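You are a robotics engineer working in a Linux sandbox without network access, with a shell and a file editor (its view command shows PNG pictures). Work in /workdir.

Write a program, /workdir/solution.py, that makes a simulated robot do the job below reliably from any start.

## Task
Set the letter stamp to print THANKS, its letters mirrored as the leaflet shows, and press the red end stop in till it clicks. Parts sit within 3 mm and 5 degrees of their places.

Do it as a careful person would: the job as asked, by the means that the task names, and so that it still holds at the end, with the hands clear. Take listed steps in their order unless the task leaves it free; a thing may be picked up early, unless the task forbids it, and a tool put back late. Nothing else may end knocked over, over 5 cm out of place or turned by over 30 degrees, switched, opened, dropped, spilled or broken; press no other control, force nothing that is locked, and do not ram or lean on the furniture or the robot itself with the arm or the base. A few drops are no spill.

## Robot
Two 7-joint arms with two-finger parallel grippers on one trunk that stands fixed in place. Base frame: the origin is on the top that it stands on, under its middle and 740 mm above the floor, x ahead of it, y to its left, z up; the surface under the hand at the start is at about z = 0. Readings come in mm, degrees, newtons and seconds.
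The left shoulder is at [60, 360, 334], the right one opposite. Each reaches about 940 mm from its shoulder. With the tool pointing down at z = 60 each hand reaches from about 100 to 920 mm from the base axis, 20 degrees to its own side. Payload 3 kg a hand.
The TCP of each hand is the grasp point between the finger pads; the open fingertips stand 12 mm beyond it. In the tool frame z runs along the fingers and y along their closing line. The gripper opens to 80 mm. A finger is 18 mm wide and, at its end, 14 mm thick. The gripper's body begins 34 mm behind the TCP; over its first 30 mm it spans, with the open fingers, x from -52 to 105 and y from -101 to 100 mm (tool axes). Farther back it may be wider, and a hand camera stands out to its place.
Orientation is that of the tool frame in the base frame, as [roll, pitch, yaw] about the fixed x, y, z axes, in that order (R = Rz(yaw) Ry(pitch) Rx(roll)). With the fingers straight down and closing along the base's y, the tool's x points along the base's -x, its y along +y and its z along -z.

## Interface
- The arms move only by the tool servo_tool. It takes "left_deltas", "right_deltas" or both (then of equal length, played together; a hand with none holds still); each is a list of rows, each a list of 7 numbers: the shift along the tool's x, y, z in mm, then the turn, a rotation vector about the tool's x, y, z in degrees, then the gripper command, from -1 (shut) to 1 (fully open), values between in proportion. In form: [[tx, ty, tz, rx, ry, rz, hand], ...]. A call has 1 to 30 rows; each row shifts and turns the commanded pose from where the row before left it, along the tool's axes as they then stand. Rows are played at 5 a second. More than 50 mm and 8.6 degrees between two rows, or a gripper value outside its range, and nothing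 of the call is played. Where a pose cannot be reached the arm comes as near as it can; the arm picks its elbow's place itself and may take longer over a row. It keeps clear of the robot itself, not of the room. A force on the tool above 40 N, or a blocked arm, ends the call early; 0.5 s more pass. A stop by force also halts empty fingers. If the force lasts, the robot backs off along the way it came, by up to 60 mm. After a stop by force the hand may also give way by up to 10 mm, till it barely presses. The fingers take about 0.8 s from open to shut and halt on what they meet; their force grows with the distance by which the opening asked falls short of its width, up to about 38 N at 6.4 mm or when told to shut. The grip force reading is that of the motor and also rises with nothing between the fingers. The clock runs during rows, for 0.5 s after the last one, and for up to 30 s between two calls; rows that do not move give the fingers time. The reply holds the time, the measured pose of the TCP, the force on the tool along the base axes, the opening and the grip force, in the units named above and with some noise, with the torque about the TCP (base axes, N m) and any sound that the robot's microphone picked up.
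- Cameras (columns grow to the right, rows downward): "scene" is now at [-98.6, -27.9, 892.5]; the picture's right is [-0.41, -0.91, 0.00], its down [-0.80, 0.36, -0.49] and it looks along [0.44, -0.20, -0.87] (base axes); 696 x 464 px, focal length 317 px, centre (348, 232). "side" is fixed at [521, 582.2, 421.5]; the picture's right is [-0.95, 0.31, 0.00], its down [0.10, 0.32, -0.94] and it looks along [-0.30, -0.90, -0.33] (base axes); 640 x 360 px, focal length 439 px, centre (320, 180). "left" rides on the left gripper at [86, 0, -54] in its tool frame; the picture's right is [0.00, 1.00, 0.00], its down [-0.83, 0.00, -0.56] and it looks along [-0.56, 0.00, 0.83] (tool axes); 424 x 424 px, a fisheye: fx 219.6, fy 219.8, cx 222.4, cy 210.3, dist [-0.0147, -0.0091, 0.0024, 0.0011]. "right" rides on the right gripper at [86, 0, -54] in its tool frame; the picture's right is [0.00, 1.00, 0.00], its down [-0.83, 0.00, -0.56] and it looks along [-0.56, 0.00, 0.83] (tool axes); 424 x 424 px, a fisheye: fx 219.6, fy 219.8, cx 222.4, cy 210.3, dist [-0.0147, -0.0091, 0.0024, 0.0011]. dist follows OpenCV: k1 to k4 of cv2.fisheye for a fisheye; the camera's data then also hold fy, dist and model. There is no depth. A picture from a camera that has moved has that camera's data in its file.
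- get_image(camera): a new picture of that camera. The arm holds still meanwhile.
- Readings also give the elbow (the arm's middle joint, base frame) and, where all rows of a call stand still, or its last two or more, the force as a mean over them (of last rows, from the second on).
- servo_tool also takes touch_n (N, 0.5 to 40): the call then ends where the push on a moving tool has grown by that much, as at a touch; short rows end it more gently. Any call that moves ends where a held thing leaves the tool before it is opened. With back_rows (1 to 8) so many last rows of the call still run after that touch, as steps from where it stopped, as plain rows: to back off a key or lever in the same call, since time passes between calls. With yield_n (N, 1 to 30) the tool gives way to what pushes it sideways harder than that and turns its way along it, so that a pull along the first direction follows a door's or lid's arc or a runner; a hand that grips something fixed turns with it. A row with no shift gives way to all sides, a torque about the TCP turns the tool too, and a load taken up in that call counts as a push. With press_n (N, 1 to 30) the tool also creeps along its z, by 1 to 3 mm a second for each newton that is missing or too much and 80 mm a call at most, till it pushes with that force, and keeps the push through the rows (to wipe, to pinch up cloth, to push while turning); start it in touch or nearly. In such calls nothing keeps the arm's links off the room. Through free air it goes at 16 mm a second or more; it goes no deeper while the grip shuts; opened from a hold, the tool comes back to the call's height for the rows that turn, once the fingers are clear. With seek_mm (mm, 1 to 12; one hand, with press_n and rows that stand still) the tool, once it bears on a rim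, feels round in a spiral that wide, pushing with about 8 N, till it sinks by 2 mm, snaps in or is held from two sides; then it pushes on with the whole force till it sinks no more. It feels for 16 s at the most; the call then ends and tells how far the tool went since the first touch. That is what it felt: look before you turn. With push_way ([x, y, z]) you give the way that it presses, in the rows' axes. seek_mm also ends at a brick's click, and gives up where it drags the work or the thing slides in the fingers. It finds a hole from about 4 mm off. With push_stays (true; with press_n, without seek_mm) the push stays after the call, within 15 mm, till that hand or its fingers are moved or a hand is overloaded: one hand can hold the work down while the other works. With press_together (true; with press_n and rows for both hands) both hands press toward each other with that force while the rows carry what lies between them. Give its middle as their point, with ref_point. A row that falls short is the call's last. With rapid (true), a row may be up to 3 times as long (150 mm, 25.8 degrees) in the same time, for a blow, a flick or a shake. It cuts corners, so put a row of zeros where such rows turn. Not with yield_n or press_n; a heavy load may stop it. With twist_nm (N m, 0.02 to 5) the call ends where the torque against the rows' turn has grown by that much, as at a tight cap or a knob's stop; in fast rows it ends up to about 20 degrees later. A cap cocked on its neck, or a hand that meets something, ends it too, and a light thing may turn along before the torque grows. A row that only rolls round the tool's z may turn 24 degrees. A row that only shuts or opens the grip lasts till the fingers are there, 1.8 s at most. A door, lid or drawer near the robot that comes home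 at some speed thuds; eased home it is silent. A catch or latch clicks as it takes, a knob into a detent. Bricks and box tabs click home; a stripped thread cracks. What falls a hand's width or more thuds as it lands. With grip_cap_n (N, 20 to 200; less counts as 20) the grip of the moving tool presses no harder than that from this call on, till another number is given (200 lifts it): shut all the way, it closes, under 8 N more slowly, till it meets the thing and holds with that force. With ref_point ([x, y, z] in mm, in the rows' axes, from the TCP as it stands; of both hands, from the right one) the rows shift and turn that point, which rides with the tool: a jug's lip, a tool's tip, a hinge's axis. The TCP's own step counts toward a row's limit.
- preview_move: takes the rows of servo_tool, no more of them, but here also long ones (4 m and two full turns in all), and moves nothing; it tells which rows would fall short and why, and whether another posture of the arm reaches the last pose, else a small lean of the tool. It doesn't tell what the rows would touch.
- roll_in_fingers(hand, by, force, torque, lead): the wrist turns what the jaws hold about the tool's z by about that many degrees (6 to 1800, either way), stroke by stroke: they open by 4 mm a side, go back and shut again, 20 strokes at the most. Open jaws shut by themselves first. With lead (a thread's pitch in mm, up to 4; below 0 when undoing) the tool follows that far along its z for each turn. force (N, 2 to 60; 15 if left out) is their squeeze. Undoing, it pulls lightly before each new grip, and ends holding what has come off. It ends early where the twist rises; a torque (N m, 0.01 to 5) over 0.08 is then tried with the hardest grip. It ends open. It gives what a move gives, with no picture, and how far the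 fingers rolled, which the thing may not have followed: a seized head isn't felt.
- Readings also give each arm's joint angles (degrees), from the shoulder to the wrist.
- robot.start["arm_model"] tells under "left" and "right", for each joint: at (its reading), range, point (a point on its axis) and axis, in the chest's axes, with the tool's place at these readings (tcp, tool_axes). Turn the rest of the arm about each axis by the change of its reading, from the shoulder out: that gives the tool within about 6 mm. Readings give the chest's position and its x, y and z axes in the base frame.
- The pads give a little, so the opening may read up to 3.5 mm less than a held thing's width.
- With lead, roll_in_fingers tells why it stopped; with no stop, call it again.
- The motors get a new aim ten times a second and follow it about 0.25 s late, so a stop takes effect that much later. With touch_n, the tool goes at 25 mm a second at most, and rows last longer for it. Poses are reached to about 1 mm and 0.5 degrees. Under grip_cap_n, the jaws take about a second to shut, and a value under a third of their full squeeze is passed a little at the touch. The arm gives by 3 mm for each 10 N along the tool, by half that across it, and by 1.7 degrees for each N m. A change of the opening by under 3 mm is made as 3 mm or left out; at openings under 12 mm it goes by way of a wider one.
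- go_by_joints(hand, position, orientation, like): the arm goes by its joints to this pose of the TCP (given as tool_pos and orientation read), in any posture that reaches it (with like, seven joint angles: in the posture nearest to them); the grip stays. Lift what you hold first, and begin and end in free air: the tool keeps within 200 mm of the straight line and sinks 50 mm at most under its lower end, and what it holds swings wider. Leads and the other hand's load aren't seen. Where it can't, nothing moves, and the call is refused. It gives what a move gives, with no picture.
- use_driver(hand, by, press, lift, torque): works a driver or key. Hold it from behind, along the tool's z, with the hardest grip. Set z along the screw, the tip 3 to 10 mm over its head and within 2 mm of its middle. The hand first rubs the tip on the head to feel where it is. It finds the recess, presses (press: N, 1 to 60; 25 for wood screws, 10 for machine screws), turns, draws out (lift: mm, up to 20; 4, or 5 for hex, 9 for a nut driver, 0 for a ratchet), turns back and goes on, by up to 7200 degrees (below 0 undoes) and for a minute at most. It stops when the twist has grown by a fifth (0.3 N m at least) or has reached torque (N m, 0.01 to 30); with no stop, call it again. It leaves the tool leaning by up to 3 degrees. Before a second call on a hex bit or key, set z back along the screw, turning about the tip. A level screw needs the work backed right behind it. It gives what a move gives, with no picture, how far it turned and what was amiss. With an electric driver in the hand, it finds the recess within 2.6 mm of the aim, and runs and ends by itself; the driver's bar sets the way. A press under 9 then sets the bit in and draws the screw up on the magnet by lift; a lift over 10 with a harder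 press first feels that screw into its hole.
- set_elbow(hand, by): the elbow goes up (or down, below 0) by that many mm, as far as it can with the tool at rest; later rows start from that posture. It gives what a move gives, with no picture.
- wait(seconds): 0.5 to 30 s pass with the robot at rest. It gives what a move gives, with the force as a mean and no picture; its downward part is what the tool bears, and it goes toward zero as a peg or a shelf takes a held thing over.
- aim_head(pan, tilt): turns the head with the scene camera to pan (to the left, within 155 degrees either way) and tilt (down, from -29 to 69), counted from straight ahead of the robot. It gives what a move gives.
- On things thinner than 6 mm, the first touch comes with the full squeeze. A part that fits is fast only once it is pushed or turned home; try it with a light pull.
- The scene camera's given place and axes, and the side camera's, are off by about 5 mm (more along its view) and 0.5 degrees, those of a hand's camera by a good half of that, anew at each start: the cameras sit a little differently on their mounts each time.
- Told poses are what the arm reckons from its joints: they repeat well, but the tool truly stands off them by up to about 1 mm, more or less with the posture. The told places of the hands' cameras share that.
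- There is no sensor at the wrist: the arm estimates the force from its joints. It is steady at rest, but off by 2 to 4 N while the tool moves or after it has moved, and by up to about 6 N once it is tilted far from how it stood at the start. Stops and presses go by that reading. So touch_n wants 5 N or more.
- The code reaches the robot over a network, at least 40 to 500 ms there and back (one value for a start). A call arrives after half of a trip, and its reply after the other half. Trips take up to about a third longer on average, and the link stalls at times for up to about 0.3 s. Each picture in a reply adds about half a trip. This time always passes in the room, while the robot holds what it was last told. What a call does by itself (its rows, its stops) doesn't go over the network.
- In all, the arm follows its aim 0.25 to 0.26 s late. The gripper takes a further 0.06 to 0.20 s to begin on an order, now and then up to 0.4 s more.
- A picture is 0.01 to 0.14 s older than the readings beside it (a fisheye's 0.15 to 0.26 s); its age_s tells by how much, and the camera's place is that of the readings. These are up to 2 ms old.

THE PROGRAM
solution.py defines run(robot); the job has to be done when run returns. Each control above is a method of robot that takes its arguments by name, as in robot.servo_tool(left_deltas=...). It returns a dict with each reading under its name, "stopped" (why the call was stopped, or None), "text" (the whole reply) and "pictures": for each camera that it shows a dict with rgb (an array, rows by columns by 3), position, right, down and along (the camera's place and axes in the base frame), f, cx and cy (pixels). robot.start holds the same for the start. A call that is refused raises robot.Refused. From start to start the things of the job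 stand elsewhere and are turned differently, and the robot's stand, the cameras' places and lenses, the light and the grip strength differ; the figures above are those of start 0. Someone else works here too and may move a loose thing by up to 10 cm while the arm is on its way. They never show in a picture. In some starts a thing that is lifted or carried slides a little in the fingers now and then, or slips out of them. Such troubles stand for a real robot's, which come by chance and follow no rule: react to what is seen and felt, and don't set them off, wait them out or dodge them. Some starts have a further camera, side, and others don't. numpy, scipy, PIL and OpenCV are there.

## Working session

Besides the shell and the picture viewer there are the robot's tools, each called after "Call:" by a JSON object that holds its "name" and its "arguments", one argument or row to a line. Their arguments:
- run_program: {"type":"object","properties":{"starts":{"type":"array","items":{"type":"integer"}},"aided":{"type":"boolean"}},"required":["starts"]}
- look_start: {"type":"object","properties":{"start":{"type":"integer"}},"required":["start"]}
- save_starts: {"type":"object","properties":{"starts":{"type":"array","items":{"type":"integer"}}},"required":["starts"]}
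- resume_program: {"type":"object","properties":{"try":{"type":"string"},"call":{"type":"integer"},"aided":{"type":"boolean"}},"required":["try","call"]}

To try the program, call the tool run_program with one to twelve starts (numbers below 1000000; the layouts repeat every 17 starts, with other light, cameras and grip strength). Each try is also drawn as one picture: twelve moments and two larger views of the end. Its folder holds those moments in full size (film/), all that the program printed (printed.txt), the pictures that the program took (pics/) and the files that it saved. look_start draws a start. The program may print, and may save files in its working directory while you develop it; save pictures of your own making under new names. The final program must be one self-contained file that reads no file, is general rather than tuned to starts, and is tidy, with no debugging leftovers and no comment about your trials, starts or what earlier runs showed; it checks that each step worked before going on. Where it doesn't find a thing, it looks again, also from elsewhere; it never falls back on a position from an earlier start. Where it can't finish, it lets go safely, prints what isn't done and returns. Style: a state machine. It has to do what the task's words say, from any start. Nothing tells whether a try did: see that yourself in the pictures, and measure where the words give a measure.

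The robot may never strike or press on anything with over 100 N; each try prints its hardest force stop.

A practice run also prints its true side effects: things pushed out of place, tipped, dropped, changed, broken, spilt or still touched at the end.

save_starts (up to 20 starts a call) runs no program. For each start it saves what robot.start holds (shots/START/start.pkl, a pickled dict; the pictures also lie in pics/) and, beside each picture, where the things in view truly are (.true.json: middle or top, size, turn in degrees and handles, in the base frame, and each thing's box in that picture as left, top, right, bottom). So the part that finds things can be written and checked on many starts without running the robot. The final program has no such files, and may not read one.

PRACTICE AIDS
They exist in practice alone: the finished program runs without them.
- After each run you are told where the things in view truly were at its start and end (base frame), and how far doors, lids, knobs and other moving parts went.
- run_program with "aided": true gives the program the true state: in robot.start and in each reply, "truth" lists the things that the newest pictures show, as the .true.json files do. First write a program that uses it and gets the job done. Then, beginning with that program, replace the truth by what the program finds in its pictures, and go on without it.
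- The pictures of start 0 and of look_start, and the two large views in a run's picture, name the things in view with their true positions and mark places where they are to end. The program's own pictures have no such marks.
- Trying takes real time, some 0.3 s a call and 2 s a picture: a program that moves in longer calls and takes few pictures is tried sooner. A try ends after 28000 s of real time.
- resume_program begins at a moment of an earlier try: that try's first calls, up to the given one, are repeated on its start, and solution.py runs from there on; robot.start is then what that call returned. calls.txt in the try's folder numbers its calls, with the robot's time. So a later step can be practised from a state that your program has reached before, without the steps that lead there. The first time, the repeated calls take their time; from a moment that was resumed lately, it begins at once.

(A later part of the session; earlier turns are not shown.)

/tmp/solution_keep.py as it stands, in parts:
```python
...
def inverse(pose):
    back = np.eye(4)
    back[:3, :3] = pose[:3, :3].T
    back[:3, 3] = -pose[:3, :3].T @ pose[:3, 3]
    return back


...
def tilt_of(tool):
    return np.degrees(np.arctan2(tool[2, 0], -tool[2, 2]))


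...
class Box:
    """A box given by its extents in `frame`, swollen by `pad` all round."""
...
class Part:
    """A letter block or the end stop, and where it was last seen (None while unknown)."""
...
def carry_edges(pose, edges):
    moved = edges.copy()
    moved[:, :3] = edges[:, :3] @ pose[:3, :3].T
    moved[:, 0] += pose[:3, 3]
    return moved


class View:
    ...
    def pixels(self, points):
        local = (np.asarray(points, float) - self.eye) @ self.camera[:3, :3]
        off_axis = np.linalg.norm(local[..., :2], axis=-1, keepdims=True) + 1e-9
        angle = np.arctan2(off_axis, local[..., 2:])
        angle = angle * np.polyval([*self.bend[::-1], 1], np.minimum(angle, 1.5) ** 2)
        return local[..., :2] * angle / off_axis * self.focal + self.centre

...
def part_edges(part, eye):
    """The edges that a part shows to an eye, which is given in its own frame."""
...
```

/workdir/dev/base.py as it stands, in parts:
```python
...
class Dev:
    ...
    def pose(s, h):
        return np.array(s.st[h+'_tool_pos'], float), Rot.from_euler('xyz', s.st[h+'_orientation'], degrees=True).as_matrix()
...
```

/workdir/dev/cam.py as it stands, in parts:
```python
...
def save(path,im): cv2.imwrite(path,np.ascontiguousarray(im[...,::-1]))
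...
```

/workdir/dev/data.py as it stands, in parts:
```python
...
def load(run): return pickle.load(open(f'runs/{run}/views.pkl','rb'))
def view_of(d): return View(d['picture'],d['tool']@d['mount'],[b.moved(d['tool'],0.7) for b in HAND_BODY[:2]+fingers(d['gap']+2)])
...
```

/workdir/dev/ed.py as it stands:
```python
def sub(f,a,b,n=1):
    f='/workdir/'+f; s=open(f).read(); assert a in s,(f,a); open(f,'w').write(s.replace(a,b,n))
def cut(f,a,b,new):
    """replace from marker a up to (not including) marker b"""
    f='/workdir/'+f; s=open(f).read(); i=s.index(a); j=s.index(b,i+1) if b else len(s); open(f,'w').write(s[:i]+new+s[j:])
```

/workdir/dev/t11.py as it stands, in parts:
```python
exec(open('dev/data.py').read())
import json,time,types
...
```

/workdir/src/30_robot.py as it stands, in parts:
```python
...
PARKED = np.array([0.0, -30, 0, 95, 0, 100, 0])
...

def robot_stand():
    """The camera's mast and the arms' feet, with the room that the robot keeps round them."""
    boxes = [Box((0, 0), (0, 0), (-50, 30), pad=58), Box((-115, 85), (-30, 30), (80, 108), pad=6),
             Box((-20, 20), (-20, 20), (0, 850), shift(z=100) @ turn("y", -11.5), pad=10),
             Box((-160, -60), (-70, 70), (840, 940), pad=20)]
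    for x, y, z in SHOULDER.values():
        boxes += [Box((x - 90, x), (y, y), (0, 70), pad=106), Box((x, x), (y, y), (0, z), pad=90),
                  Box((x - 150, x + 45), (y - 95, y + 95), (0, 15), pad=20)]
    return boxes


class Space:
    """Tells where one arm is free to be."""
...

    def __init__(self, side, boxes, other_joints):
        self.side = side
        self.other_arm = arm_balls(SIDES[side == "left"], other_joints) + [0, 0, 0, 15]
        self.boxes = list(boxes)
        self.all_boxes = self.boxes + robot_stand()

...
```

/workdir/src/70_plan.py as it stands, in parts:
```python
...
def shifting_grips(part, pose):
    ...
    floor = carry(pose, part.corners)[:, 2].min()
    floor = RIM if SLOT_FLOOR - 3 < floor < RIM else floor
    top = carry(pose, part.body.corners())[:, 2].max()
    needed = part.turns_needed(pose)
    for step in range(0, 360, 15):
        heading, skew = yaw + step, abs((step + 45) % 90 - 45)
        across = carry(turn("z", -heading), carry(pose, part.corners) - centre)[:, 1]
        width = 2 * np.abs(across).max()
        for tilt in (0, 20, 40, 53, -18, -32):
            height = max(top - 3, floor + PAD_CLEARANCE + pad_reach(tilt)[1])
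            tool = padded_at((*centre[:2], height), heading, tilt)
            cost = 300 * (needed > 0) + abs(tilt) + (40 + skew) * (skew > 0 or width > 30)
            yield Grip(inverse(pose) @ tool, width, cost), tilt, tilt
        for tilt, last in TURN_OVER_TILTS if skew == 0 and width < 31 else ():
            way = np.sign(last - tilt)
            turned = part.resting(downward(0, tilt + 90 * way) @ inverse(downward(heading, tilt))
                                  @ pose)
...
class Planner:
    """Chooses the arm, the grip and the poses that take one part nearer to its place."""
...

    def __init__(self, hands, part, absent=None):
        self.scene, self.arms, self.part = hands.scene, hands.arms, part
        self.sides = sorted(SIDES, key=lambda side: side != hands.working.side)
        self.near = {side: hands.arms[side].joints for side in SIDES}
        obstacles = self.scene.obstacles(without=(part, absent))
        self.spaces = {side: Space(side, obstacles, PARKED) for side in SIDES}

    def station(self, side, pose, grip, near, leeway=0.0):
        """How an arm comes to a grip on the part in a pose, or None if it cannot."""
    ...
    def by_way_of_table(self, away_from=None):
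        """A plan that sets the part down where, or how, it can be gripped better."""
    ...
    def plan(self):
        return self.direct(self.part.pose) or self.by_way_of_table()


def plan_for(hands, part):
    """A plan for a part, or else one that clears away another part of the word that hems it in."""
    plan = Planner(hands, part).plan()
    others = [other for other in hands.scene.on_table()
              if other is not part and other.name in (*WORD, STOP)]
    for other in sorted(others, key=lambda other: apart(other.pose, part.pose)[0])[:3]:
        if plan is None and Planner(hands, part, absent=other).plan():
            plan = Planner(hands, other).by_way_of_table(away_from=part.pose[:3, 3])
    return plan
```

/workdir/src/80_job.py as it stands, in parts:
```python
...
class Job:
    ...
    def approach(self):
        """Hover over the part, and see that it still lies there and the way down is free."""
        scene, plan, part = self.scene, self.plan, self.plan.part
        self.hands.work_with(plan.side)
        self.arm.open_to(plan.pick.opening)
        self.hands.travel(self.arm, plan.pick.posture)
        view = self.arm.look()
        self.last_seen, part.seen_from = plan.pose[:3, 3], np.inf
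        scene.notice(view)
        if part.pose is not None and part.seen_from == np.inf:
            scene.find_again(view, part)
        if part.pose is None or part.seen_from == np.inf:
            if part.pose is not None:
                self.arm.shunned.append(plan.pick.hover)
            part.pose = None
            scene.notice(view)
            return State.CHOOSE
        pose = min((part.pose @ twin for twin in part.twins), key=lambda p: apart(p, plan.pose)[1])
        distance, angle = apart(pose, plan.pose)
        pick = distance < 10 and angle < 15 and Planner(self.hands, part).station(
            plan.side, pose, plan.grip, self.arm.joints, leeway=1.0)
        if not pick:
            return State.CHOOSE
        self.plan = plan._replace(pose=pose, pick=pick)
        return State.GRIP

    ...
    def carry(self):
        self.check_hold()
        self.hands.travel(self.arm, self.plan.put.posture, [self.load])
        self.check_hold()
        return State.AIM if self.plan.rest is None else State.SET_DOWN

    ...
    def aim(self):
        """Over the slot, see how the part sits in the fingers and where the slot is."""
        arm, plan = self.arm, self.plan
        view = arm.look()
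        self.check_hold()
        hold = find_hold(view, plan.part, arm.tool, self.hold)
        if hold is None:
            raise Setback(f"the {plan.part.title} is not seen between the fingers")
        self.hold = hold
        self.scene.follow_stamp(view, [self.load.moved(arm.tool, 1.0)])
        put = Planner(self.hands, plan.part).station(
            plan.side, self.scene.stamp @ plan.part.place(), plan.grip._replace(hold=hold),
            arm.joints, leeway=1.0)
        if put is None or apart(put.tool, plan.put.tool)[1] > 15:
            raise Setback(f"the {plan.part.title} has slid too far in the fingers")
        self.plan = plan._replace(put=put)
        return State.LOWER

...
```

```bash
cd /workdir && python3 - <<'E'
exec(open('/workdir/dev/ed.py').read())
sub('src/30_robot.py','''def robot_stand():
    """The camera's mast and the arms' feet, with the room that the robot keeps round them."""''','''def robot_stand(berth):
    """The camera's mast, and the arms' feet with a berth that the robot itself may insist on."""''')
sub('src/30_robot.py','''        boxes += [Box((x - 90, x), (y, y), (0, 70), pad=106), Box((x, x), (y, y), (0, z), pad=90),
                  Box((x - 150, x + 45), (y - 95, y + 95), (0, 15), pad=20)]''','''        boxes += [Box((x - 90, x), (y, y), (0, 70), pad=82 + berth),
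                  Box((x, x), (y, y), (0, z), pad=66 + berth),
                  Box((x - 150, x + 45), (y - 95, y + 95), (0, 15), pad=max(4, berth - 4))]''')
sub('src/30_robot.py','''    def __init__(self, side, boxes, other_joints):''','''    def __init__(self, side, boxes, other_joints, tight=False):''')
sub('src/30_robot.py','robot_stand()\n','robot_stand(berth=6 if tight else 24)\n')
sub('src/70_plan.py','def __init__(self, hands, part, absent=None):','def __init__(self, hands, part, absent=None, tight=False):')
sub('src/70_plan.py','Space(side, obstacles, PARKED) for','Space(side, obstacles, PARKED, tight) for')
sub('src/70_plan.py','for tilt in (0, 20, 40, 53, -18, -32):','for tilt in (0, 10, 20, 30, 40, 53, -18, -32):')
sub('src/70_plan.py','''            plan = Planner(hands, other).by_way_of_table(away_from=part.pose[:3, 3])
    return plan''','''            plan = Planner(hands, other).by_way_of_table(away_from=part.pose[:3, 3])
    return plan or Planner(hands, part, tight=True).plan()''')
sub('src/80_job.py','''        pick = distance < 10 and angle < 15 and Planner(self.hands, part).station(''','''        pick = distance < 10 and angle < 15 and Planner(self.hands, part, tight=True).station(''')
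sub('src/80_job.py','''        put = Planner(self.hands, plan.part).station(''','''        put = Planner(self.hands, plan.part, tight=True).station(''')
E
dev/build.sh; (python3 dev/t11.py 13 0 1 2 3 4 5 6 7 & python3 dev/t11.py 8 9 10 11 12 14 15 16; wait)
```

```text
1827 solution.py
8: T:l20* T:l12 H:l0* H:l0 A:l-18* A:l24 N:l0 K:l36 S:l12 e:r-10 7s
9: T:l0 H:l0 A:l0 N:l24 K:l12 S:l-12 e:r-18 3s
13: T:l36 H:r40*^ H:r36 A:r36 N:l0* N:l-0 K:l-18* K:l-0 S:l0 e:l-18* e:l-10 19s
10: T:r36 H:r12 A:r0 N:l24 K:l-18* K:l24 S:r10*^ S:r24^ e:l-18* e:l-10 16s
0: T:l-18* T:l-0 H:l-12 A:l10* A:l12 N:l20* N:l12^ K:l0 S:l12 e:r-18 10s
11: T:l-18* T:l24 H:l0* H:l12 A:r-18* A:l24^ N:l0 K:l0 S:l0 e:l-10 10s
1: T:l0 H:l10* H:l-12 A:l0 N:l20* N:l12 K:l10* K:r24 S:l36^ e:l-10 9s
12: T:l0* T:l-0 H:l12 A:r24 N:l0 K:l0 S:l30* S:l12 e:l-18 6s
2: T:l12 H:l0 A:r24 N:l0 K:r53*^ K:l-24 S:l-12 e:l-28 8s
14: T:l0 H:l0 A:l0 N:l0 K:l10* K:l12 S:l0 e:l-18* e:l-10 7s
15: T:l0 H:l-32* H:l-12 A:l24 N:l0 K:l0 S:l-12 e:l20* e:l-10 6s
3: T:l0 H:l30*^ H:l0 A:l0 N:l0 K:l0* K:l12 S:l-32* S:l0 e:l-0* e:l-18 11s
4: T:l10* T:l0 H:l0*n H:l0 A:l0* A:l-0 N:l0 K:l-12 S:l24 e:r-10 7s
16: T:l36 K:l20* H:l10* H:l12 A:l0* A:l12 N:r36^ K:l-0 S:l-12 e:r-18 11s
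5: T:l10* T:l12 H:l-18* H:l-0 A:l12 N:l0 K:l-24 S:l0 e:l0* e:l-18^ 8s
6: T:l0 H:l0 A:l0* A:l12 N:l10* N:l12 K:r24 S:r10* S:l0 e:l-28 7s
7: T:l0 H:l-24 A:l12 N:l0 K:l12 S:l24 e:l0* e:l-18 7s
```

Call:
{"name": "run_program", "arguments": {
  "starts": [200,201,202,203,204,205,206,207,208,209,210,211]
}}

```text
start 200: the program ran to its end; ended at 977 s after 758 calls; force stops 0; side effects: none; picture: runs/010_start200/film.png
truly, at the start (base frame, mm): letter t block middle [440.0, -48.0, 15.0], turned 56.0 degrees; letter h block middle [184.0, -437.0, 15.0], turned 91.0 degrees; letter a block middle [351.0, -539.0, 15.0], turned -140.0 degrees; letter n block middle [246.0, -329.0, 15.0], turned -103.0 degrees; letter k block middle [160.0, -234.0, 15.0], turned -74.0 degrees; letter s block middle [222.0, -210.0, 15.0], turned -50.0 degrees; end stop middle [399.0, -217.0, 8.0], turned 2.0 degrees; stamp leaflet middle [596.0, -148.0, 133.0], turned -83.0 degrees; letter r block middle [265.0, -477.0, 15.0], turned -86.0 degrees; letter e block middle [335.0, -62.0, 15.0], turned -96.0 degrees; stamp holder middle [325.0, -272.0, 41.0], turned -90.0 degrees; gold diamond middle [410.0, 113.0, 13.0], turned -96.0 degrees; beige diamond middle [335.0, 113.0, 8.0], turned -83.0 degrees; gold diamond middle [410.0, 198.0, 13.0], turned -111.0 degrees
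truly, at the end (base frame, mm): letter t block middle [326.0, -339.0, 79.0], turned -90.0 degrees; letter h block middle [396.0, -301.0, 12.0], turned 48.0 degrees; letter a block middle [351.0, -539.0, 15.0], turned -140.0 degrees; letter n block middle [246.0, -329.0, 15.0], turned -103.0 degrees; letter k block middle [160.0, -234.0, 15.0], turned -74.0 degrees; letter s block middle [222.0, -210.0, 15.0], turned -50.0 degrees; end stop middle [399.0, -217.0, 8.0], turned 2.0 degrees
The letter T is in the slot.
CARRY: the right arm was stopped: stopped in row 22 (right hand): the held thing left the tool; the commanded pose is now the measured one
SEARCH: the letter H was not found
SEARCH: the letter H was not found
SEARCH: the letter H was not found
SEARCH: the letter H was not found
SEARCH: the letter H was not found
SEARCH: the letter H was not found
SEARCH: the letter H was not found
SEARCH: the letter H was not found
SEARCH: the letter H was not found
SEARCH: the letter H was not found
SEARCH: the letter H was not found
SEARCH: the letter H was not found
SEARCH: the letter H was not found
SEARCH: the letter H was not found
SEARCH: the letter H was not found
SEARCH: the letter H was not found
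Not done: the letter H is not set; the letter A is not set; the letter N is not set; the letter K is not set; the letter S is not set; the end stop is not set; the end stop has not clicked.

start 201: the program ran to its end; ended at 361 s after 219 calls; force stops 0; side effects: none; picture: runs/010_start201/film.png
truly, at the start (base frame, mm): letter t block middle [243.0, 30.0, 15.0], turned 69.0 degrees; letter h block middle [178.0, -204.0, 15.0], turned 41.0 degrees; letter a block middle [407.0, -269.0, 15.0], turned -8.0 degrees; letter n block middle [236.0, -83.0, 15.0], turned 157.0 degrees; letter k block middle [403.0, -136.0, 15.0], turned 72.0 degrees; letter s block middle [340.0, 88.0, 15.0], turned 126.0 degrees; end stop middle [305.0, -28.0, 8.0], turned 77.0 degrees; stamp leaflet middle [598.0, -167.0, 133.0], turned -83.0 degrees; letter e block middle [335.0, 38.0, 15.0], turned -96.0 degrees; gold diamond middle [410.0, 213.0, 13.0], turned -96.0 degrees; stamp holder middle [325.0, -172.0, 41.0], turned -90.0 degrees; letter r block middle [265.0, -377.0, 15.0], turned -86.0 degrees; beige diamond middle [335.0, 213.0, 8.0], turned -83.0 degrees; gold diamond middle [410.0, 298.0, 13.0], turned -111.0 degrees
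truly, at the end (base frame, mm): letter t block middle [325.0, -239.0, 79.0], turned -90.0 degrees; letter h block middle [325.0, -217.0, 79.0], turned 90.0 degrees; letter a block middle [325.0, -192.0, 79.0], turned -90.0 degrees; letter n block middle [325.0, -166.0, 79.0], turned 90.0 degrees; letter k block middle [325.0, -143.0, 79.0], turned -90.0 degrees; letter s block middle [325.0, -121.0, 79.0], turned -90.0 degrees; end stop middle [325.0, -103.0, 71.0], turned 90.0 degrees
The letter T is in the slot.
The letter H is in the slot.
The letter A is in the slot.
The letter N is in the slot.
The letter K is in the slot.
GRIP: the fingers missed the letter S
The letter S is in the slot.
The end stop is in the slot.
Done: the stamp is set to THANKS and its end stop has clicked.

start 202: the program ran to its end; ended at 345 s after 231 calls; force stops 0; side effects: none; picture: runs/010_start202/film.png
truly, at the start (base frame, mm): letter t block middle [352.0, -329.0, 15.0], turned -103.0 degrees; letter h block middle [191.0, -322.0, 15.0], turned 170.0 degrees; letter a block middle [221.0, -124.0, 15.0], turned -63.0 degrees; letter n block middle [185.0, -58.0, 15.0], turned -172.0 degrees; letter k block middle [244.0, -300.0, 15.0], turned -164.0 degrees; letter s block middle [258.0, -211.0, 15.0], turned -176.0 degrees; end stop middle [294.0, -21.0, 8.0], turned 101.0 degrees; stamp leaflet middle [594.0, -51.0, 133.0], turned -92.0 degrees; stamp holder middle [325.0, -172.0, 41.0], turned -90.0 degrees; letter e block middle [335.0, 38.0, 15.0], turned -96.0 degrees; letter r block middle [265.0, -377.0, 15.0], turned -86.0 degrees; gold diamond middle [410.0, 213.0, 13.0], turned -96.0 degrees
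truly, at the end (base frame, mm): letter t block middle [325.0, -239.0, 79.0], turned -90.0 degrees; letter h block middle [325.0, -217.0, 79.0], turned -90.0 degrees; letter a block middle [325.0, -192.0, 79.0], turned -90.0 degrees; letter n block middle [325.0, -167.0, 79.0], turned -90.0 degrees; letter k block middle [325.0, -143.0, 79.0], turned -90.0 degrees; letter s block middle [325.0, -123.0, 79.0], turned -90.0 degrees; end stop middle [325.0, -103.0, 71.0], turned 90.0 degrees
The letter T is in the slot.
CHECK_ROW: the letter H sits 10 mm and 1 degrees off
The letter H is in the slot.
AIM: the letter A is not seen between the fingers
The letter A is in the slot.
The letter N is in the slot.
The letter K is in the slot.
The letter S is in the slot.
The end stop is in the slot.
Done: the stamp is set to THANKS and its end stop has clicked.

start 203: the program ran to its end; ended at 406 s after 234 calls; force stops 0; side effects: none; picture: runs/010_start203/film.png
truly, at the start (base frame, mm): letter t block middle [146.0, -217.0, 15.0], turned 107.0 degrees; letter h block middle [389.0, -178.0, 15.0], turned -129.0 degrees; letter a block middle [445.0, -121.0, 15.0], turned 102.0 degrees; letter n block middle [111.0, -16.0, 15.0], turned -156.0 degrees; letter k block middle [395.0, -226.0, 15.0], turned -73.0 degrees; letter s block middle [397.0, -79.0, 15.0], turned -165.0 degrees; end stop middle [235.0, 76.0, 8.0], turned -165.0 degrees; letter r block middle [265.0, -377.0, 15.0], turned -86.0 degrees; stamp leaflet middle [615.0, -173.0, 133.0], turned -91.0 degrees; stamp holder middle [325.0, -172.0, 41.0], turned -90.0 degrees; letter e block middle [335.0, 38.0, 15.0], turned -96.0 degrees; gold diamond middle [410.0,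 213.0, 13.0], turned -96.0 degrees; beige diamond middle [335.0, 213.0, 8.0], turned -83.0 degrees; black diamond middle [260.0, 213.0, 17.0], turned -88.0 degrees
truly, at the end (base frame, mm): letter t block middle [325.0, -239.0, 79.0], turned -90.0 degrees; letter h block middle [325.0, -217.0, 79.0], turned 90.0 degrees; letter a block middle [325.0, -192.0, 79.0], turned -90.0 degrees; letter n block middle [325.0, -167.0, 79.0], turned -90.0 degrees; letter k block middle [326.0, -143.0, 79.0], turned -90.0 degrees; letter s block middle [325.0, -122.0, 79.0], turned -90.0 degrees; end stop middle [326.0, -103.0, 71.0], turned 91.0 degrees
The letter T is in the slot.
The letter H is in the slot.
The letter A is in the slot.
The letter N is in the slot.
The letter K is in the slot.
The letter S is in the slot.
The end stop is in the slot.
Done: the stamp is set to THANKS and its end stop has clicked.

start 204: the program ran to its end; ended at 317 s after 220 calls; force stops 0; side effects: none; picture: runs/010_start204/film.png
truly, at the start (base frame, mm): letter t block middle [189.0, -255.0, 15.0], turned -29.0 degrees; letter h block middle [254.0, -324.0, 15.0], turned -157.0 degrees; letter a block middle [427.0, -137.0, 15.0], turned -96.0 degrees; letter n block middle [414.0, -225.0, 15.0], turned 54.0 degrees; letter k block middle [340.0, -370.0, 15.0], turned 7.0 degrees; letter s block middle [410.0, -317.0, 15.0], turned 27.0 degrees; end stop middle [393.0, 58.0, 8.0], turned 105.0 degrees; stamp leaflet middle [605.0, -103.0, 133.0], turned -90.0 degrees; letter r block middle [265.0, -377.0, 15.0], turned -86.0 degrees; stamp holder middle [325.0, -172.0, 41.0], turned -90.0 degrees; letter e block middle [335.0, 38.0, 15.0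], turned -96.0 degrees
truly, at the end (base frame, mm): letter t block middle [325.0, -239.0, 79.0], turned -90.0 degrees; letter h block middle [325.0, -217.0, 79.0], turned -90.0 degrees; letter a block middle [325.0, -192.0, 79.0], turned -90.0 degrees; letter n block middle [325.0, -166.0, 79.0], turned 90.0 degrees; letter k block middle [325.0, -142.0, 79.0], turned -90.0 degrees; letter s block middle [325.0, -121.0, 79.0], turned -91.0 degrees; end stop middle [325.0, -103.0, 71.0], turned 90.0 degrees
The letter T is in the slot.
The letter H is in the slot.
The letter A is in the slot.
The letter N is in the slot.
The letter K is in the slot.
The letter S is in the slot.
The end stop is in the slot.
Done: the stamp is set to THANKS and its end stop has clicked.

start 205: the program ran to its end; ended at 510 s after 297 calls; force stops 0; side effects: none; picture: runs/010_start205/film.png
truly, at the start (base frame, mm): letter t block middle [228.0, -47.0, 15.0], turned -57.0 degrees; letter h block middle [364.0, -178.0, 15.0], turned 53.0 degrees; letter a block middle [393.0, -290.0, 15.0], turned 151.0 degrees; letter n block middle [151.0, -219.0, 15.0], turned 151.0 degrees; letter k block middle [288.0, -384.0, 15.0], turned 23.0 degrees; letter s block middle [129.0, -26.0, 15.0], turned 39.0 degrees; end stop middle [128.0, -147.0, 8.0], turned -29.0 degrees; stamp leaflet middle [537.0, -108.0, 133.0], turned -91.0 degrees; letter r block middle [215.0, -427.0, 15.0], turned -86.0 degrees; stamp holder middle [275.0, -222.0, 41.0], turned -90.0 degrees; gold diamond middle [360.0, 163.0, 13.0], turned -96.0 degrees; letter e block middle [285.0, -12.0, 15.0], turned -96.0 degrees
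truly, at the end (base frame, mm): letter t block middle [275.0, -289.0, 79.0], turned -90.0 degrees; letter h block middle [275.0, -267.0, 79.0], turned 90.0 degrees; letter a block middle [275.0, -242.0, 79.0], turned -90.0 degrees; letter n block middle [275.0, -217.0, 79.0], turned -90.0 degrees; letter k block middle [275.0, -193.0, 79.0], turned -90.0 degrees; letter s block middle [275.0, -173.0, 79.0], turned -90.0 degrees; end stop middle [275.0, -153.0, 71.0], turned 91.0 degrees
The letter T is in the slot.
The letter H is in the slot.
The letter A is in the slot.
The letter N is in the slot.
CHOOSE: no grip reaches the letter K
The letter K is in the slot.
AIM: the letter S is not seen between the fingers
The letter S is in the slot.
LOWER: the end stop does not go into the slot
The end stop is in the slot.
Done: the stamp is set to THANKS and its end stop has clicked.

start 206: the program ran to its end; ended at 410 s after 257 calls; force stops 0; side effects: none; picture: runs/010_start206/film.png
truly, at the start (base frame, mm): letter t block middle [250.0, -265.0, 15.0], turned -130.0 degrees; letter h block middle [274.0, -320.0, 15.0], turned 81.0 degrees; letter a block middle [353.0, -392.0, 15.0], turned 2.0 degrees; letter n block middle [217.0, -35.0, 15.0], turned -173.0 degrees; letter k block middle [295.0, -500.0, 15.0], turned -81.0 degrees; letter s block middle [249.0, -143.0, 15.0], turned -22.0 degrees; end stop middle [282.0, -41.0, 8.0], turned 11.0 degrees; letter r block middle [265.0, -377.0, 15.0], turned -86.0 degrees; stamp holder middle [325.0, -172.0, 41.0], turned -90.0 degrees; letter e block middle [335.0, 38.0, 15.0], turned -96.0 degrees; stamp leaflet middle [589.0, -263.0, 133.0], turned -100.0 degrees; gold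 diamond middle [410.0, 213.0, 13.0], turned -96.0 degrees; beige diamond middle [335.0, 213.0, 8.0], turned -83.0 degrees
truly, at the end (base frame, mm): letter t block middle [325.0, -240.0, 79.0], turned -90.0 degrees; letter h block middle [325.0, -218.0, 79.0], turned 90.0 degrees; letter a block middle [325.0, -193.0, 79.0], turned -90.0 degrees; letter n block middle [325.0, -167.0, 79.0], turned -90.0 degrees; letter k block middle [325.0, -143.0, 79.0], turned -90.0 degrees; letter s block middle [325.0, -123.0, 79.0], turned -90.0 degrees; end stop middle [325.0, -103.0, 71.0], turned 89.0 degrees
The letter T is in the slot.
The letter H is in the slot.
The letter A is in the slot.
The letter N is in the slot.
AIM: the letter K is not seen between the fingers
The letter K is in the slot.
The letter S is in the slot.
The end stop is in the slot.
Done: the stamp is set to THANKS and its end stop has clicked.

start 207: the program ran to its end; ended at 550 s after 371 calls; force stops 0; side effects: none; picture: runs/010_start207/film.png
truly, at the start (base frame, mm): letter t block middle [205.0, -116.0, 15.0], turned 6.0 degrees; letter h block middle [221.0, -392.0, 15.0], turned 176.0 degrees; letter a block middle [433.0, -240.0, 15.0], turned -32.0 degrees; letter n block middle [278.0, 72.0, 15.0], turned -161.0 degrees; letter k block middle [315.0, -375.0, 15.0], turned 116.0 degrees; letter s block middle [145.0, -244.0, 15.0], turned -48.0 degrees; end stop middle [429.0, -136.0, 8.0], turned 127.0 degrees; letter r block middle [265.0, -377.0, 15.0], turned -86.0 degrees; stamp leaflet middle [600.0, -240.0, 133.0], turned -92.0 degrees; stamp holder middle [325.0, -172.0, 41.0], turned -90.0 degrees; letter e block middle [335.0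, 38.0, 15.0], turned -96.0 degrees; gold diamond middle [410.0, 213.0, 13.0], turned -96.0 degrees
truly, at the end (base frame, mm): letter t block middle [200.0, -149.0, 15.0], turned -150.0 degrees; letter h block middle [221.0, -392.0, 15.0], turned 176.0 degrees; letter a block middle [433.0, -240.0, 15.0], turned -32.0 degrees; letter n block middle [278.0, 72.0, 15.0], turned -161.0 degrees; letter k block middle [315.0, -375.0, 15.0], turned 116.0 degrees; letter s block middle [145.0, -244.0, 15.0], turned -48.0 degrees; end stop middle [429.0, -136.0, 8.0], turned 127.0 degrees
AIM: the letter T is not seen between the fingers
LOWER: the letter T does not go into the slot
AIM: the letter T is not seen between the fingers
LOWER: the letter T does not go into the slot
AIM: the letter T is not seen between the fingers
AIM: the letter T is not seen between the fingers
AIM: the letter T is not seen between the fingers
AIM: the letter T is not seen between the fingers
AIM: the letter T is not seen between the fingers
LOWER: the letter T does not go into the slot
AIM: the letter T is not seen between the fingers
AIM: the letter T is not seen between the fingers
AIM: the letter T is not seen between the fingers
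AIM: the letter T is not seen between the fingers
AIM: the letter T is not seen between the fingers
AIM: the letter T is not seen between the fingers
AIM: the letter T is not seen between the fingers
Not done: the letter T is not set; the letter H is not set; the letter A is not set; the letter N is not set; the letter K is not set; the letter S is not set; the end stop is not set; the end stop has not clicked.

start 208: the program ran to its end; ended at 420 s after 252 calls; force stops 0; side effects: none; picture: runs/010_start208/film.png
truly, at the start (base frame, mm): letter t block middle [100.0, -160.0, 15.0], turned 4.0 degrees; letter h block middle [427.0, -250.0, 15.0], turned 84.0 degrees; letter a block middle [424.0, -175.0, 15.0], turned 135.0 degrees; letter n block middle [331.0, 0.0, 15.0], turned -7.0 degrees; letter k block middle [159.0, -221.0, 15.0], turned -93.0 degrees; letter s block middle [305.0, -112.0, 15.0], turned 167.0 degrees; end stop middle [422.0, -301.0, 8.0], turned 148.0 degrees; stamp leaflet middle [603.0, -246.0, 133.0], turned -86.0 degrees; letter e block middle [335.0, -62.0, 15.0], turned -96.0 degrees; gold diamond middle [410.0, 113.0, 13.0], turned -96.0 degrees; letter r block middle [265.0, -477.0, 15.0], turned -86.0 degrees; stamp holder middle [325.0, -272.0, 41.0], turned -90.0 degrees; beige diamond middle [335.0, 113.0, 8.0], turned -83.0 degrees; gold diamond middle [410.0, 198.0, 13.0], turned -111.0 degrees
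truly, at the end (base frame, mm): letter t block middle [325.0, -339.0, 79.0], turned -89.0 degrees; letter h block middle [325.0, -317.0, 79.0], turned 90.0 degrees; letter a block middle [325.0, -292.0, 79.0], turned -90.0 degrees; letter n block middle [326.0, -266.0, 79.0], turned -90.0 degrees; letter k block middle [325.0, -243.0, 79.0], turned -90.0 degrees; letter s block middle [325.0, -222.0, 79.0], turned -90.0 degrees; end stop middle [325.0, -203.0, 71.0], turned 90.0 degrees
The letter T is in the slot.
The letter H is in the slot.
The letter A is in the slot.
The letter N is in the slot.
The letter K is in the slot.
The letter S is in the slot.
The end stop is in the slot.
Done: the stamp is set to THANKS and its end stop has clicked.

start 209: the program ran to its end; ended at 367 s after 238 calls; force stops 0; side effects: none; picture: runs/010_start209/film.png
truly, at the start (base frame, mm): letter t block middle [438.0, -58.0, 15.0], turned -44.0 degrees; letter h block middle [188.0, -234.0, 15.0], turned -22.0 degrees; letter a block middle [271.0, -309.0, 15.0], turned 111.0 degrees; letter n block middle [132.0, -139.0, 15.0], turned -89.0 degrees; letter k block middle [126.0, -46.0, 15.0], turned -169.0 degrees; letter s block middle [339.0, 78.0, 15.0], turned -123.0 degrees; end stop middle [235.0, -116.0, 8.0], turned 56.0 degrees; stamp leaflet middle [594.0, -66.0, 133.0], turned -86.0 degrees; letter r block middle [265.0, -377.0, 15.0], turned -86.0 degrees; stamp holder middle [325.0, -172.0, 41.0], turned -90.0 degrees; letter e block middle [335.0, 38.0, 15.0], turned -96.0 degrees
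truly, at the end (base frame, mm): letter t block middle [326.0, -240.0, 79.0], turned -90.0 degrees; letter h block middle [326.0, -218.0, 79.0], turned -90.0 degrees; letter a block middle [326.0, -193.0, 79.0], turned -90.0 degrees; letter n block middle [326.0, -167.0, 79.0], turned -90.0 degrees; letter k block middle [325.0, -143.0, 79.0], turned -90.0 degrees; letter s block middle [325.0, -123.0, 79.0], turned -90.0 degrees; end stop middle [326.0, -103.0, 71.0], turned 90.0 degrees
GRIP: the fingers missed the letter T
The letter T is in the slot.
The letter H is in the slot.
The letter A is in the slot.
CHECK_ROW: the letter N sits 4 mm and 0 degrees off
The letter N is in the slot.
The letter K is in the slot.
The letter S is in the slot.
The end stop is in the slot.
Done: the stamp is set to THANKS and its end stop has clicked.

start 210: the program ran to its end; ended at 1181 s after 948 calls; force stops 0; side effects: none; picture: runs/010_start210/film.png
truly, at the start (base frame, mm): letter t block middle [460.0, 114.0, 15.0], turned -114.0 degrees; letter h block middle [382.0, -321.0, 15.0], turned 78.0 degrees; letter a block middle [309.0, -324.0, 15.0], turned 15.0 degrees; letter n block middle [436.0, -109.0, 15.0], turned -99.0 degrees; letter k block middle [410.0, -378.0, 15.0], turned -176.0 degrees; letter s block middle [431.0, -256.0, 15.0], turned -108.0 degrees; end stop middle [120.0, 13.0, 8.0], turned 170.0 degrees; stamp leaflet middle [596.0, -173.0, 133.0], turned -89.0 degrees; letter r block middle [265.0, -377.0, 15.0], turned -86.0 degrees; stamp holder middle [325.0, -172.0, 41.0], turned -90.0 degrees; letter e block middle [335.0, 38.0, 15.0], turned -96.0 degrees; gold diamond middle [410.0, 213.0, 13.0],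 turned -96.0 degrees
truly, at the end (base frame, mm): letter t block middle [325.0, -238.0, 79.0], turned -89.0 degrees; letter h block middle [325.0, -215.0, 79.0], turned 90.0 degrees; letter a block middle [308.0, -432.0, 13.0], turned -132.0 degrees; letter n block middle [436.0, -109.0, 15.0], turned -99.0 degrees; letter k block middle [410.0, -378.0, 15.0], turned -176.0 degrees; letter s block middle [431.0, -256.0, 15.0], turned -108.0 degrees; end stop middle [120.0, 13.0, 8.0], turned 170.0 degrees
The letter T is in the slot.
The letter H is in the slot.
CARRY: the left arm was stopped: stopped (left hand): the held thing left the tool; the commanded pose is now the measured one
SEARCH: the letter A was not found
SEARCH: the letter A was not found
SEARCH: the letter A was not found
SEARCH: the letter A was not found
SEARCH: the letter A was not found
SEARCH: the letter A was not found
SEARCH: the letter A was not found
SEARCH: the letter A was not found
SEARCH: the letter A was not found
SEARCH: the letter A was not found
SEARCH: the letter A was not found
SEARCH: the letter A was not found
SEARCH: the letter A was not found
SEARCH: the letter A was not found
SEARCH: the letter A was not found
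SEARCH: the letter A was not found
Not done: the letter A is not set; the letter N is not set; the letter K is not set; the letter S is not set; the end stop is not set; the end stop has not clicked.

start 211: the program ran to its end; ended at 364 s after 219 calls; force stops 0; side effects: none; picture: runs/010_start211/film.png
truly, at the start (base frame, mm): letter t block middle [186.0, -82.0, 15.0], turned 36.0 degrees; letter h block middle [308.0, -437.0, 15.0], turned -123.0 degrees; letter a block middle [383.0, -345.0, 15.0], turned -137.0 degrees; letter n block middle [167.0, -198.0, 15.0], turned 37.0 degrees; letter k block middle [432.0, -164.0, 15.0], turned 0.0 degrees; letter s block middle [216.0, 60.0, 15.0], turned 124.0 degrees; end stop middle [230.0, -219.0, 8.0], turned 68.0 degrees; stamp leaflet middle [579.0, -228.0, 133.0], turned -92.0 degrees; letter r block middle [265.0, -377.0, 15.0], turned -86.0 degrees; stamp holder middle [325.0, -172.0, 41.0], turned -90.0 degrees; letter e block middle [335.0, 38.0, 15.0], turned -96.0 degrees
truly, at the end (base frame, mm): letter t block middle [325.0, -240.0, 79.0], turned -90.0 degrees; letter h block middle [325.0, -218.0, 79.0], turned -90.0 degrees; letter a block middle [326.0, -193.0, 79.0], turned -90.0 degrees; letter n block middle [326.0, -167.0, 79.0], turned 90.0 degrees; letter k block middle [325.0, -143.0, 79.0], turned -90.0 degrees; letter s block middle [326.0, -123.0, 79.0], turned -90.0 degrees; end stop middle [325.0, -103.0, 71.0], turned 89.0 degrees
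GRIP: the fingers missed the letter T
The letter T is in the slot.
The letter H is in the slot.
The letter A is in the slot.
The letter N is in the slot.
The letter K is in the slot.
The letter S is in the slot.
The end stop is in the slot.
Done: the stamp is set to THANKS and its end stop has clicked.
```

```bash
cd /workdir && grep -E "^AIM|hold change|SETBACK|refine|look|plan " runs/010_start207/trace.txt | head -60; cat dev/showviews.py
```

```text
   look 0 (call 8)
   look 1 (call 13)
   look 2 (call 16)
   look 3 (call 19)
   look 4 (call 22)
  plan T left slot tilt 0 [ 200.4 -109.8   12. ] 6 up [0. 0. 1.] -> [ 320.9 -232.7   89. ] 0
   look 5 (call 27)
AIM cpu6
   look 6 (call 34)
    refine T 0.60->0.57
    refine T 0.67->0.53
    refine T 0.73->0.58
  hold change T None
  SETBACK the letter T is not seen between the fingers
  plan T left slot tilt 0 [ 201.2 -147.3   12. ] -150 up [0. 0. 1.] -> [ 320.9 -232.7   89. ] 0
   look 7 (call 42)
AIM cpu7
   look 8 (call 49)
    refine T 0.62->0.62
    refine T 0.73->0.60
    refine T 0.71->0.62
  hold change T [-0.5  0.   2.4][-0.   4.8  0. ]
AIM cpu7
   look 9 (call 55)
    refine T 0.62->0.57
    refine T 0.70->0.61
    refine T 0.70->0.61
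  hold change T [-0.1 -0.1 -0. ][-0.   7.3  0.1]
AIM cpu7
   look 10 (call 61)
    refine T 0.69->0.53
    refine T 0.65->0.67
    refine T 0.68->0.66
  hold change T [ 2.3 -0.  -1.8][-0.2  3.2  0.1]
  SETBACK the letter T does not go into the slot
  plan T left slot tilt 0 [ 201.2 -147.3   12. ] -150 up [0. 0. 1.] -> [ 320.9 -232.7   89. ] 0
   look 11 (call 73)
AIM cpu8
   look 12 (call 80)
    refine T 0.51->0.57
    refine T 0.66->0.54
    refine T 0.71->0.56
  hold change T None
  SETBACK the letter T is not seen between the fingers
  plan T left slot tilt 0 [ 201.2 -147.3   12. ] -150 up [0. 0. 1.] -> [ 320.9 -232.7   89. ] 0
   look 13 (call 88)
AIM cpu9
   look 14 (call 95)
    refine T 0.56->0.57
    refine T 0.67->0.56
    refine T 0.71->0.62
  hold change T [-4.1  0.2  3.9][-0.1 12.3 -0. ]
AIM cpu10
   look 15 (call 101)
    refine T 0.65->0.50
    refine T 0.69->0.62
    refine T 0.73->0.00
  hold change T [ 4.1 -0.1 -0.6][-0.2  3.   0.2]
AIM cpu10
   look 16 (call 107)
import sys,pickle; sys.path.insert(0,'dev')
import numpy as np, cv2
from PIL import Image
run,out=sys.argv[1],sys.argv[2]; idx=list(map(int,sys.argv[3:]))
V=pickle.load(open(f'runs/{run}/views.pkl','rb'))
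ims=[]
for i in idx:
    im=np.ascontiguousarray(np.asarray(V[i]['picture']['rgb'])[::-1,::-1]); sc=1.5 if len(idx)>2 else 2
    im=cv2.resize(im,None,fx=sc,fy=sc,interpolation=cv2.INTER_CUBIC)
    cv2.putText(im,f"{i} {V[i]['state']} {V[i]['part']}",(5,20),0,0.6,(255,255,0),2); ims.append(im)
c=min(3,len(ims))
while len(ims)%c: ims.append(0*ims[0])
Image.fromarray(np.vstack([np.hstack(ims[k:k+c]) for k in range(0,len(ims),c)])).save(out)
```

```bash
cd /workdir && for r in 200 201 202 203 204 205 206 208 209 210 211; do echo == $r; grep -E -B4 "hold change" runs/010_start$r/trace.txt | grep -E "hold change|refine|look" | awk '/look/{printf "%s %s ", $1,$2} /refine/{printf "%s ", $3} /hold/{print}' ; done
```

```text
== 200
look 6 0.83->0.85 0.88->0.87 0.86->0.87   hold change T [ 0.6 -0.1 -1.2][-0.3 -0.9 -0.2]
== 201
look 6 0.88->0.89 0.91->0.89 0.92->0.89   hold change T [-0.3  0.  -0.1][0.  1.2 0.1]
look 9 0.85->0.79 0.79->0.80 0.84->0.81   hold change H [ 0.5  0.  -0.5][ 0.4 -1.  -0.3]
look 12 0.95->0.95 0.88->0.91 0.93->0.95   hold change A [ 0.3  0.  -0.1][ 0.  -0.6 -0.1]
look 15 0.86->0.81 0.74->0.71 0.87->0.81   hold change N [-0.   0.  -0.1][ 0.1 -1.8 -0.1]
look 19 0.86->0.87 0.87->0.87 0.86->0.87   hold change K [-0.4  0.  -1.1][-0.1 -0.3 -0.1]
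look 24 0.83->0.74 0.80->0.69 0.79->0.75   hold change S [ 0.6 -0.  -0.3][ 0.2 -0.9 -0. ]
look 28 stop stop stop   hold change end stop [ 1.4  0.1 -1.9][-0.1  0.5 -0. ]
== 202
look 6 0.87->0.89 0.87->0.87 0.88->0.89   hold change T [ 1.1  0.1 -0.5][-0.2  1.4  0.1]
look 9 0.46->0.73 0.68->0.00 0.77->0.78   hold change H [11.5 -0.1 -1.1][-0.1 -1.6  0. ]
look 12 0.91->0.92 0.94->0.11 0.89->0.92   hold change H [0.2 0.  0.3][-0.1 -1.1  0. ]
look 15 0.61->0.60 0.63->0.60 0.61->0.60   hold change A None
look 17 0.91->0.92 0.89->0.91 0.92->0.92   hold change A [-0.5 -0.  -0.3][-0.1 -0.8 -0. ]
look 20 0.71->0.76 0.77->0.79 0.84->0.76   hold change N [ 0.6 -0.  -0.4][-0.2  0.5  0.1]
look 24 0.80->0.80 0.79->0.80 0.80->0.80   hold change K [ 0.  -0.1 -0.6][-0.1  1.7  0.1]
look 27 0.82->0.76 0.86->0.72 0.85->0.76   hold change S [-0.3  0.   0. ][ 0.1 -1.5  0. ]
look 31 stop stop stop   hold change end stop [ 1.1  0.1 -2. ][ 0.   0.1 -0.1]
== 203
look 6 0.87->0.87 0.86->0.87 0.88->0.88   hold change T [ 0.4 -0.  -1.4][-0.2  0.7  0.1]
look 11 0.74->0.75 0.81->0.77 0.82->0.76   hold change H [ 1.  -0.1 -1.4][ 0.3  0.8 -0.1]
look 15 0.88->0.88 0.87->0.88 0.87->0.88   hold change A [-0.2 -0.  -0.1][-0.1 -0.7 -0. ]
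look 18 0.84->0.85 0.86->0.85 0.87->0.85   hold change N [-0.7 -0.1 -1.8][ 0.2 -1.4 -0. ]
look 21 0.82->0.82 0.80->0.78 0.82->0.81   hold change K [ 0.1  0.  -0.1][0.2 2.7 0. ]
look 24 0.78->0.75 0.79->0.71 0.83->0.76   hold change S [ 0.9 -0.1 -0.7][ 0.2 -0.3 -0.1]
look 27 stop stop stop   hold change end stop [ 1.2  0.2 -3. ][0.  1.7 0. ]
== 204
look 7 0.90->0.89 0.91->0.90 0.91->0.89   hold change T [-0.3 -0.1 -0. ][-0.1 -1.9 -0.2]
look 10 0.73->0.76 0.69->0.76 0.81->-0.10   hold change H [ 1.3  0.  -0.2][-0.   1.4 -0.1]
look 14 0.84->0.85 0.84->0.85 0.84->0.85   hold change A [ 0.8  0.1 -0.1][-0.  1. -0.]
look 18 0.78->0.74 0.84->0.66 0.82->0.74   hold change N [ 0.9 -0.  -0.3][ 0.1 -0.8  0.1]
look 21 0.83->0.82 0.89->0.82 0.90->0.83   hold change K [ 0.3  0.1 -0.1][ 0.1  1.7 -0.1]
look 24 0.78->0.77 0.78->0.78 0.79->0.78   hold change S [ 0.8  0.1 -0.4][-0.1 -0.1 -0.1]
look 27 stop stop stop   hold change end stop [ 0.7 -0.1 -2.9][-0.1  0.2  0. ]
== 205
look 6 0.78->0.78 0.84->0.78 0.90->0.50   hold change T [ 0.6 -0.  -0.5][-0.2  2.   0.1]
look 10 0.59->0.68 0.82->0.69 0.92->-0.09   hold change H [ 0.8 -0.2 -1.9][0.2 2.2 0.1]
look 13 0.83->0.81 0.82->0.81 0.86->0.81   hold change A [ 0.2 -0.1  0.1][-0.   1.4  0.1]
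look 18 0.76->0.77 0.81->0.78 0.82->0.77   hold change N [-1.3  0.1 -4.3][-0.1  1.4  0.1]
look 23 0.93->0.93 0.90->0.93 0.94->0.93   hold change K [-0.8 -0.  -1.4][-0.2  0.4 -0.2]
look 26 0.53->0.54 0.58->0.52 0.55->0.54   hold change S None
look 28 0.78->0.75 0.76->0.76 0.79->0.75   hold change S [ 0.9 -0.2 -0.2][-0.2  0.1  0.1]
look 31 stop stop stop   hold change end stop [-1.6  0.1  2. ][-0.  -2.3  0. ]
look 32 stop stop stop   hold change end stop [ 0.8  0.4 -1.2][ 0.1  0.5 -0.1]
look 33 stop stop stop   hold change end stop [ 0.3  0.3 -0.6][-0.   0.  -0.1]
look 35 stop stop stop   hold change end stop [-0.9  0.4  0.4][ 0.1 -1.7 -0. ]
== 206
look 6 0.82->0.89 0.90->0.89 0.88->0.89   hold change T [ 1.1  0.  -0.7][-0.2  2.8  0. ]
look 9 0.90->0.89 0.84->0.91 0.91->0.90   hold change H [-1.1 -0.1  0. ][0.1 0.5 0. ]
look 12 0.71->0.71 0.77->0.70 0.75->0.71   hold change A [ 0.2 -0.1 -0.7][-0.1  0.5  0.1]
look 15 0.73->0.72 0.79->0.65 0.88->0.72   hold change N [ 1.2  0.  -0. ][ 0.1 -1.1 -0.3]
look 19 0.50->0.48 0.55->0.50 0.54->0.49   hold change K None
look 21 0.82->0.78 0.88->0.46 0.85->0.78   hold change K [-1.2 -0.   0.2][-0.   2.3  0.1]
look 24 0.63->0.60 0.63->0.60 0.64->0.60   hold change S [-1.  -0.1  0.6][-0.1 -0.1 -0. ]
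look 28 stop stop stop   hold change end stop [ 0.5  0.2 -1.5][ 0.1 -1.2 -0.1]
look 29 stop stop stop   hold change end stop [-0.4 -0.5  0.8][ 0.2 -0.8  0.1]
look 30 stop stop stop   hold change end stop [ 0.6  0.  -1.3][ 0.1  0.7 -0. ]
== 208
look 8 0.81->0.83 0.84->0.80 0.84->0.82   hold change T [ 1.3  0.1 -1. ][-0.1  2.5  0.1]
look 12 0.84->0.83 0.77->0.65 0.85->0.80   hold change H [ 0.8 -0.1 -0.9][ 0.1 -1.1  0. ]
look 16 0.87->0.83 0.82->0.85 0.86->0.83   hold change A [ 0.7 -0.1 -0.7][0.  0.7 0. ]
look 19 0.75->0.74 0.66->0.56 0.79->0.74   hold change N [ 0.8 -0.  -0.7][-0.2  0.3  0.1]
look 22 0.75->0.67 0.77->0.35 0.75->0.67   hold change K [ 0.8 -0.  -0.4][0.  2.9 0.1]
look 25 0.74->0.72 0.75->0.72 0.74->0.72   hold change S [ 0.5 -0.1 -0.7][-0.2 -0.1 -0. ]
look 29 stop stop stop   hold change end stop [ 0.  -0.3  1.4][-0.1 -1.8  0. ]
look 30 stop stop stop   hold change end stop [ 0.6 -0.3 -1.8][ 0.1  0.7 -0. ]
== 209
look 8 0.73->0.73 0.81->0.76 0.74->0.73   hold change T [-0.3  0.  -1.3][-0.1 -1.8 -0. ]
look 12 0.85->0.83 0.75->0.84 0.82->0.84   hold change H [ 1.  -0.  -0.4][-0.3 -0.8  0. ]
look 15 0.92->0.92 0.89->0.92 0.92->0.92   hold change A [ 0.1 -0.  -0.4][ 0.  -0.4 -0.1]
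look 18 0.76->0.73 0.75->0.79 0.85->0.73   hold change N [ 4.5 -0.6  1.9][-0.  -2.7 -0.2]
look 21 0.79->0.73 0.79->0.74 0.87->0.73   hold change N [-0.6  0.   0. ][0.  0.2 0. ]
look 24 0.58->0.33 0.62->0.62 0.64->0.58   hold change K [-9.   0.1  0.1][-0.1 -6.2  0.1]
look 27 0.74->0.56 0.73->0.63 0.73->0.56   hold change S [ 1.3  0.1 -0.6][ 0.1 -2.6 -0.1]
look 31 stop stop stop   hold change end stop [ 0.9  0.1 -2.8][ 0.  0. -0.]
== 210
look 6 0.82->0.87 0.86->0.87 0.89->0.89   hold change T [ 1.4 -0.  -0.9][-0.  3. -0.]
look 9 0.77->0.75 0.80->0.82 0.82->0.82   hold change H [ 2.4 -0.2 -0.9][0.2 0.  0. ]
== 211
look 9 0.89->0.91 0.89->0.91 0.92->0.90   hold change T [-0.9  0.1 -0.3][-0. -2.  0.]
look 12 0.44->0.43 0.31->-0.09 0.89->0.62   hold change H [ 0. -0. -2.][ 0.1 -1.3  0. ]
look 15 0.85->0.85 0.83->0.85 0.84->0.85   hold change A [ 0.2 -0.  -0.1][0.  0.6 0. ]
look 18 0.76->0.68 0.81->0.71 0.83->0.68   hold change N [ 0.7 -0.1 -0.4][ 0.1 -0.1  0. ]
look 21 0.80->0.80 0.82->0.79 0.82->0.80   hold change K [ 0.2 -0.  -0.4][ 0.   1.1 -0. ]
look 24 0.88->0.87 0.87->0.88 0.89->0.87   hold change S [0.1 0.  0.3][-0.1  0.2  0. ]
look 28 stop stop stop   hold change end stop [ 1.6  0.2 -5.2][ 0.1  3.2 -0.1]
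```

```bash
cd /workdir && mkdir -p v && cat > dev/t14.py <<'E'
exec(open('dev/data.py').read())
from PIL import Image
ims=[]
for a in sys.argv[1:]:
    r,i=a.split(':'); d=load(glob.glob(f'runs/*_start{r}')[-1][5:] if '_' not in r else r)[int(i)]; v=view_of(d); part=Part(d['part'])
    pose=d['tool']@inverse(d['hold']); c=v.pixels(carry(pose,(0,0,12)))
    x0,y0=int(c[0])-70,int(c[1])-70; S=3
    im=cv2.resize(np.asarray(d['picture']['rgb'])[y0:y0+140,x0:x0+140],None,fx=S,fy=S,interpolation=cv2.INTER_CUBIC)
    e=carry_edges(pose,part_edges(part,carry(inverse(pose),v.eye)))
    for p in v.pixels(e[:,0])[::2]: cv2.circle(im,(int((p[0]-x0+.5)*S),int((p[1]-y0+.5)*S)),1,(0,255,0),-1)
    im=np.ascontiguousarray(im[::-1,::-1]); cv2.putText(im,f"{a} {d['part']} t{tilt_of(d['tool']):.0f}",(5,20),0,0.6,(255,255,0),2); ims.append(im)
c=4
while len(ims)%c: ims.append(0*ims[0])
Image.fromarray(np.vstack([np.hstack(ims[k:k+c]) for k in range(0,len(ims),c)])).save('v/a.png')
E
python3 dev/t14.py 207:6 207:8 202:9 202:15 205:26 206:19 206:24 209:18 209:24 209:27 211:12 201:12
```

```text
(no output)
```

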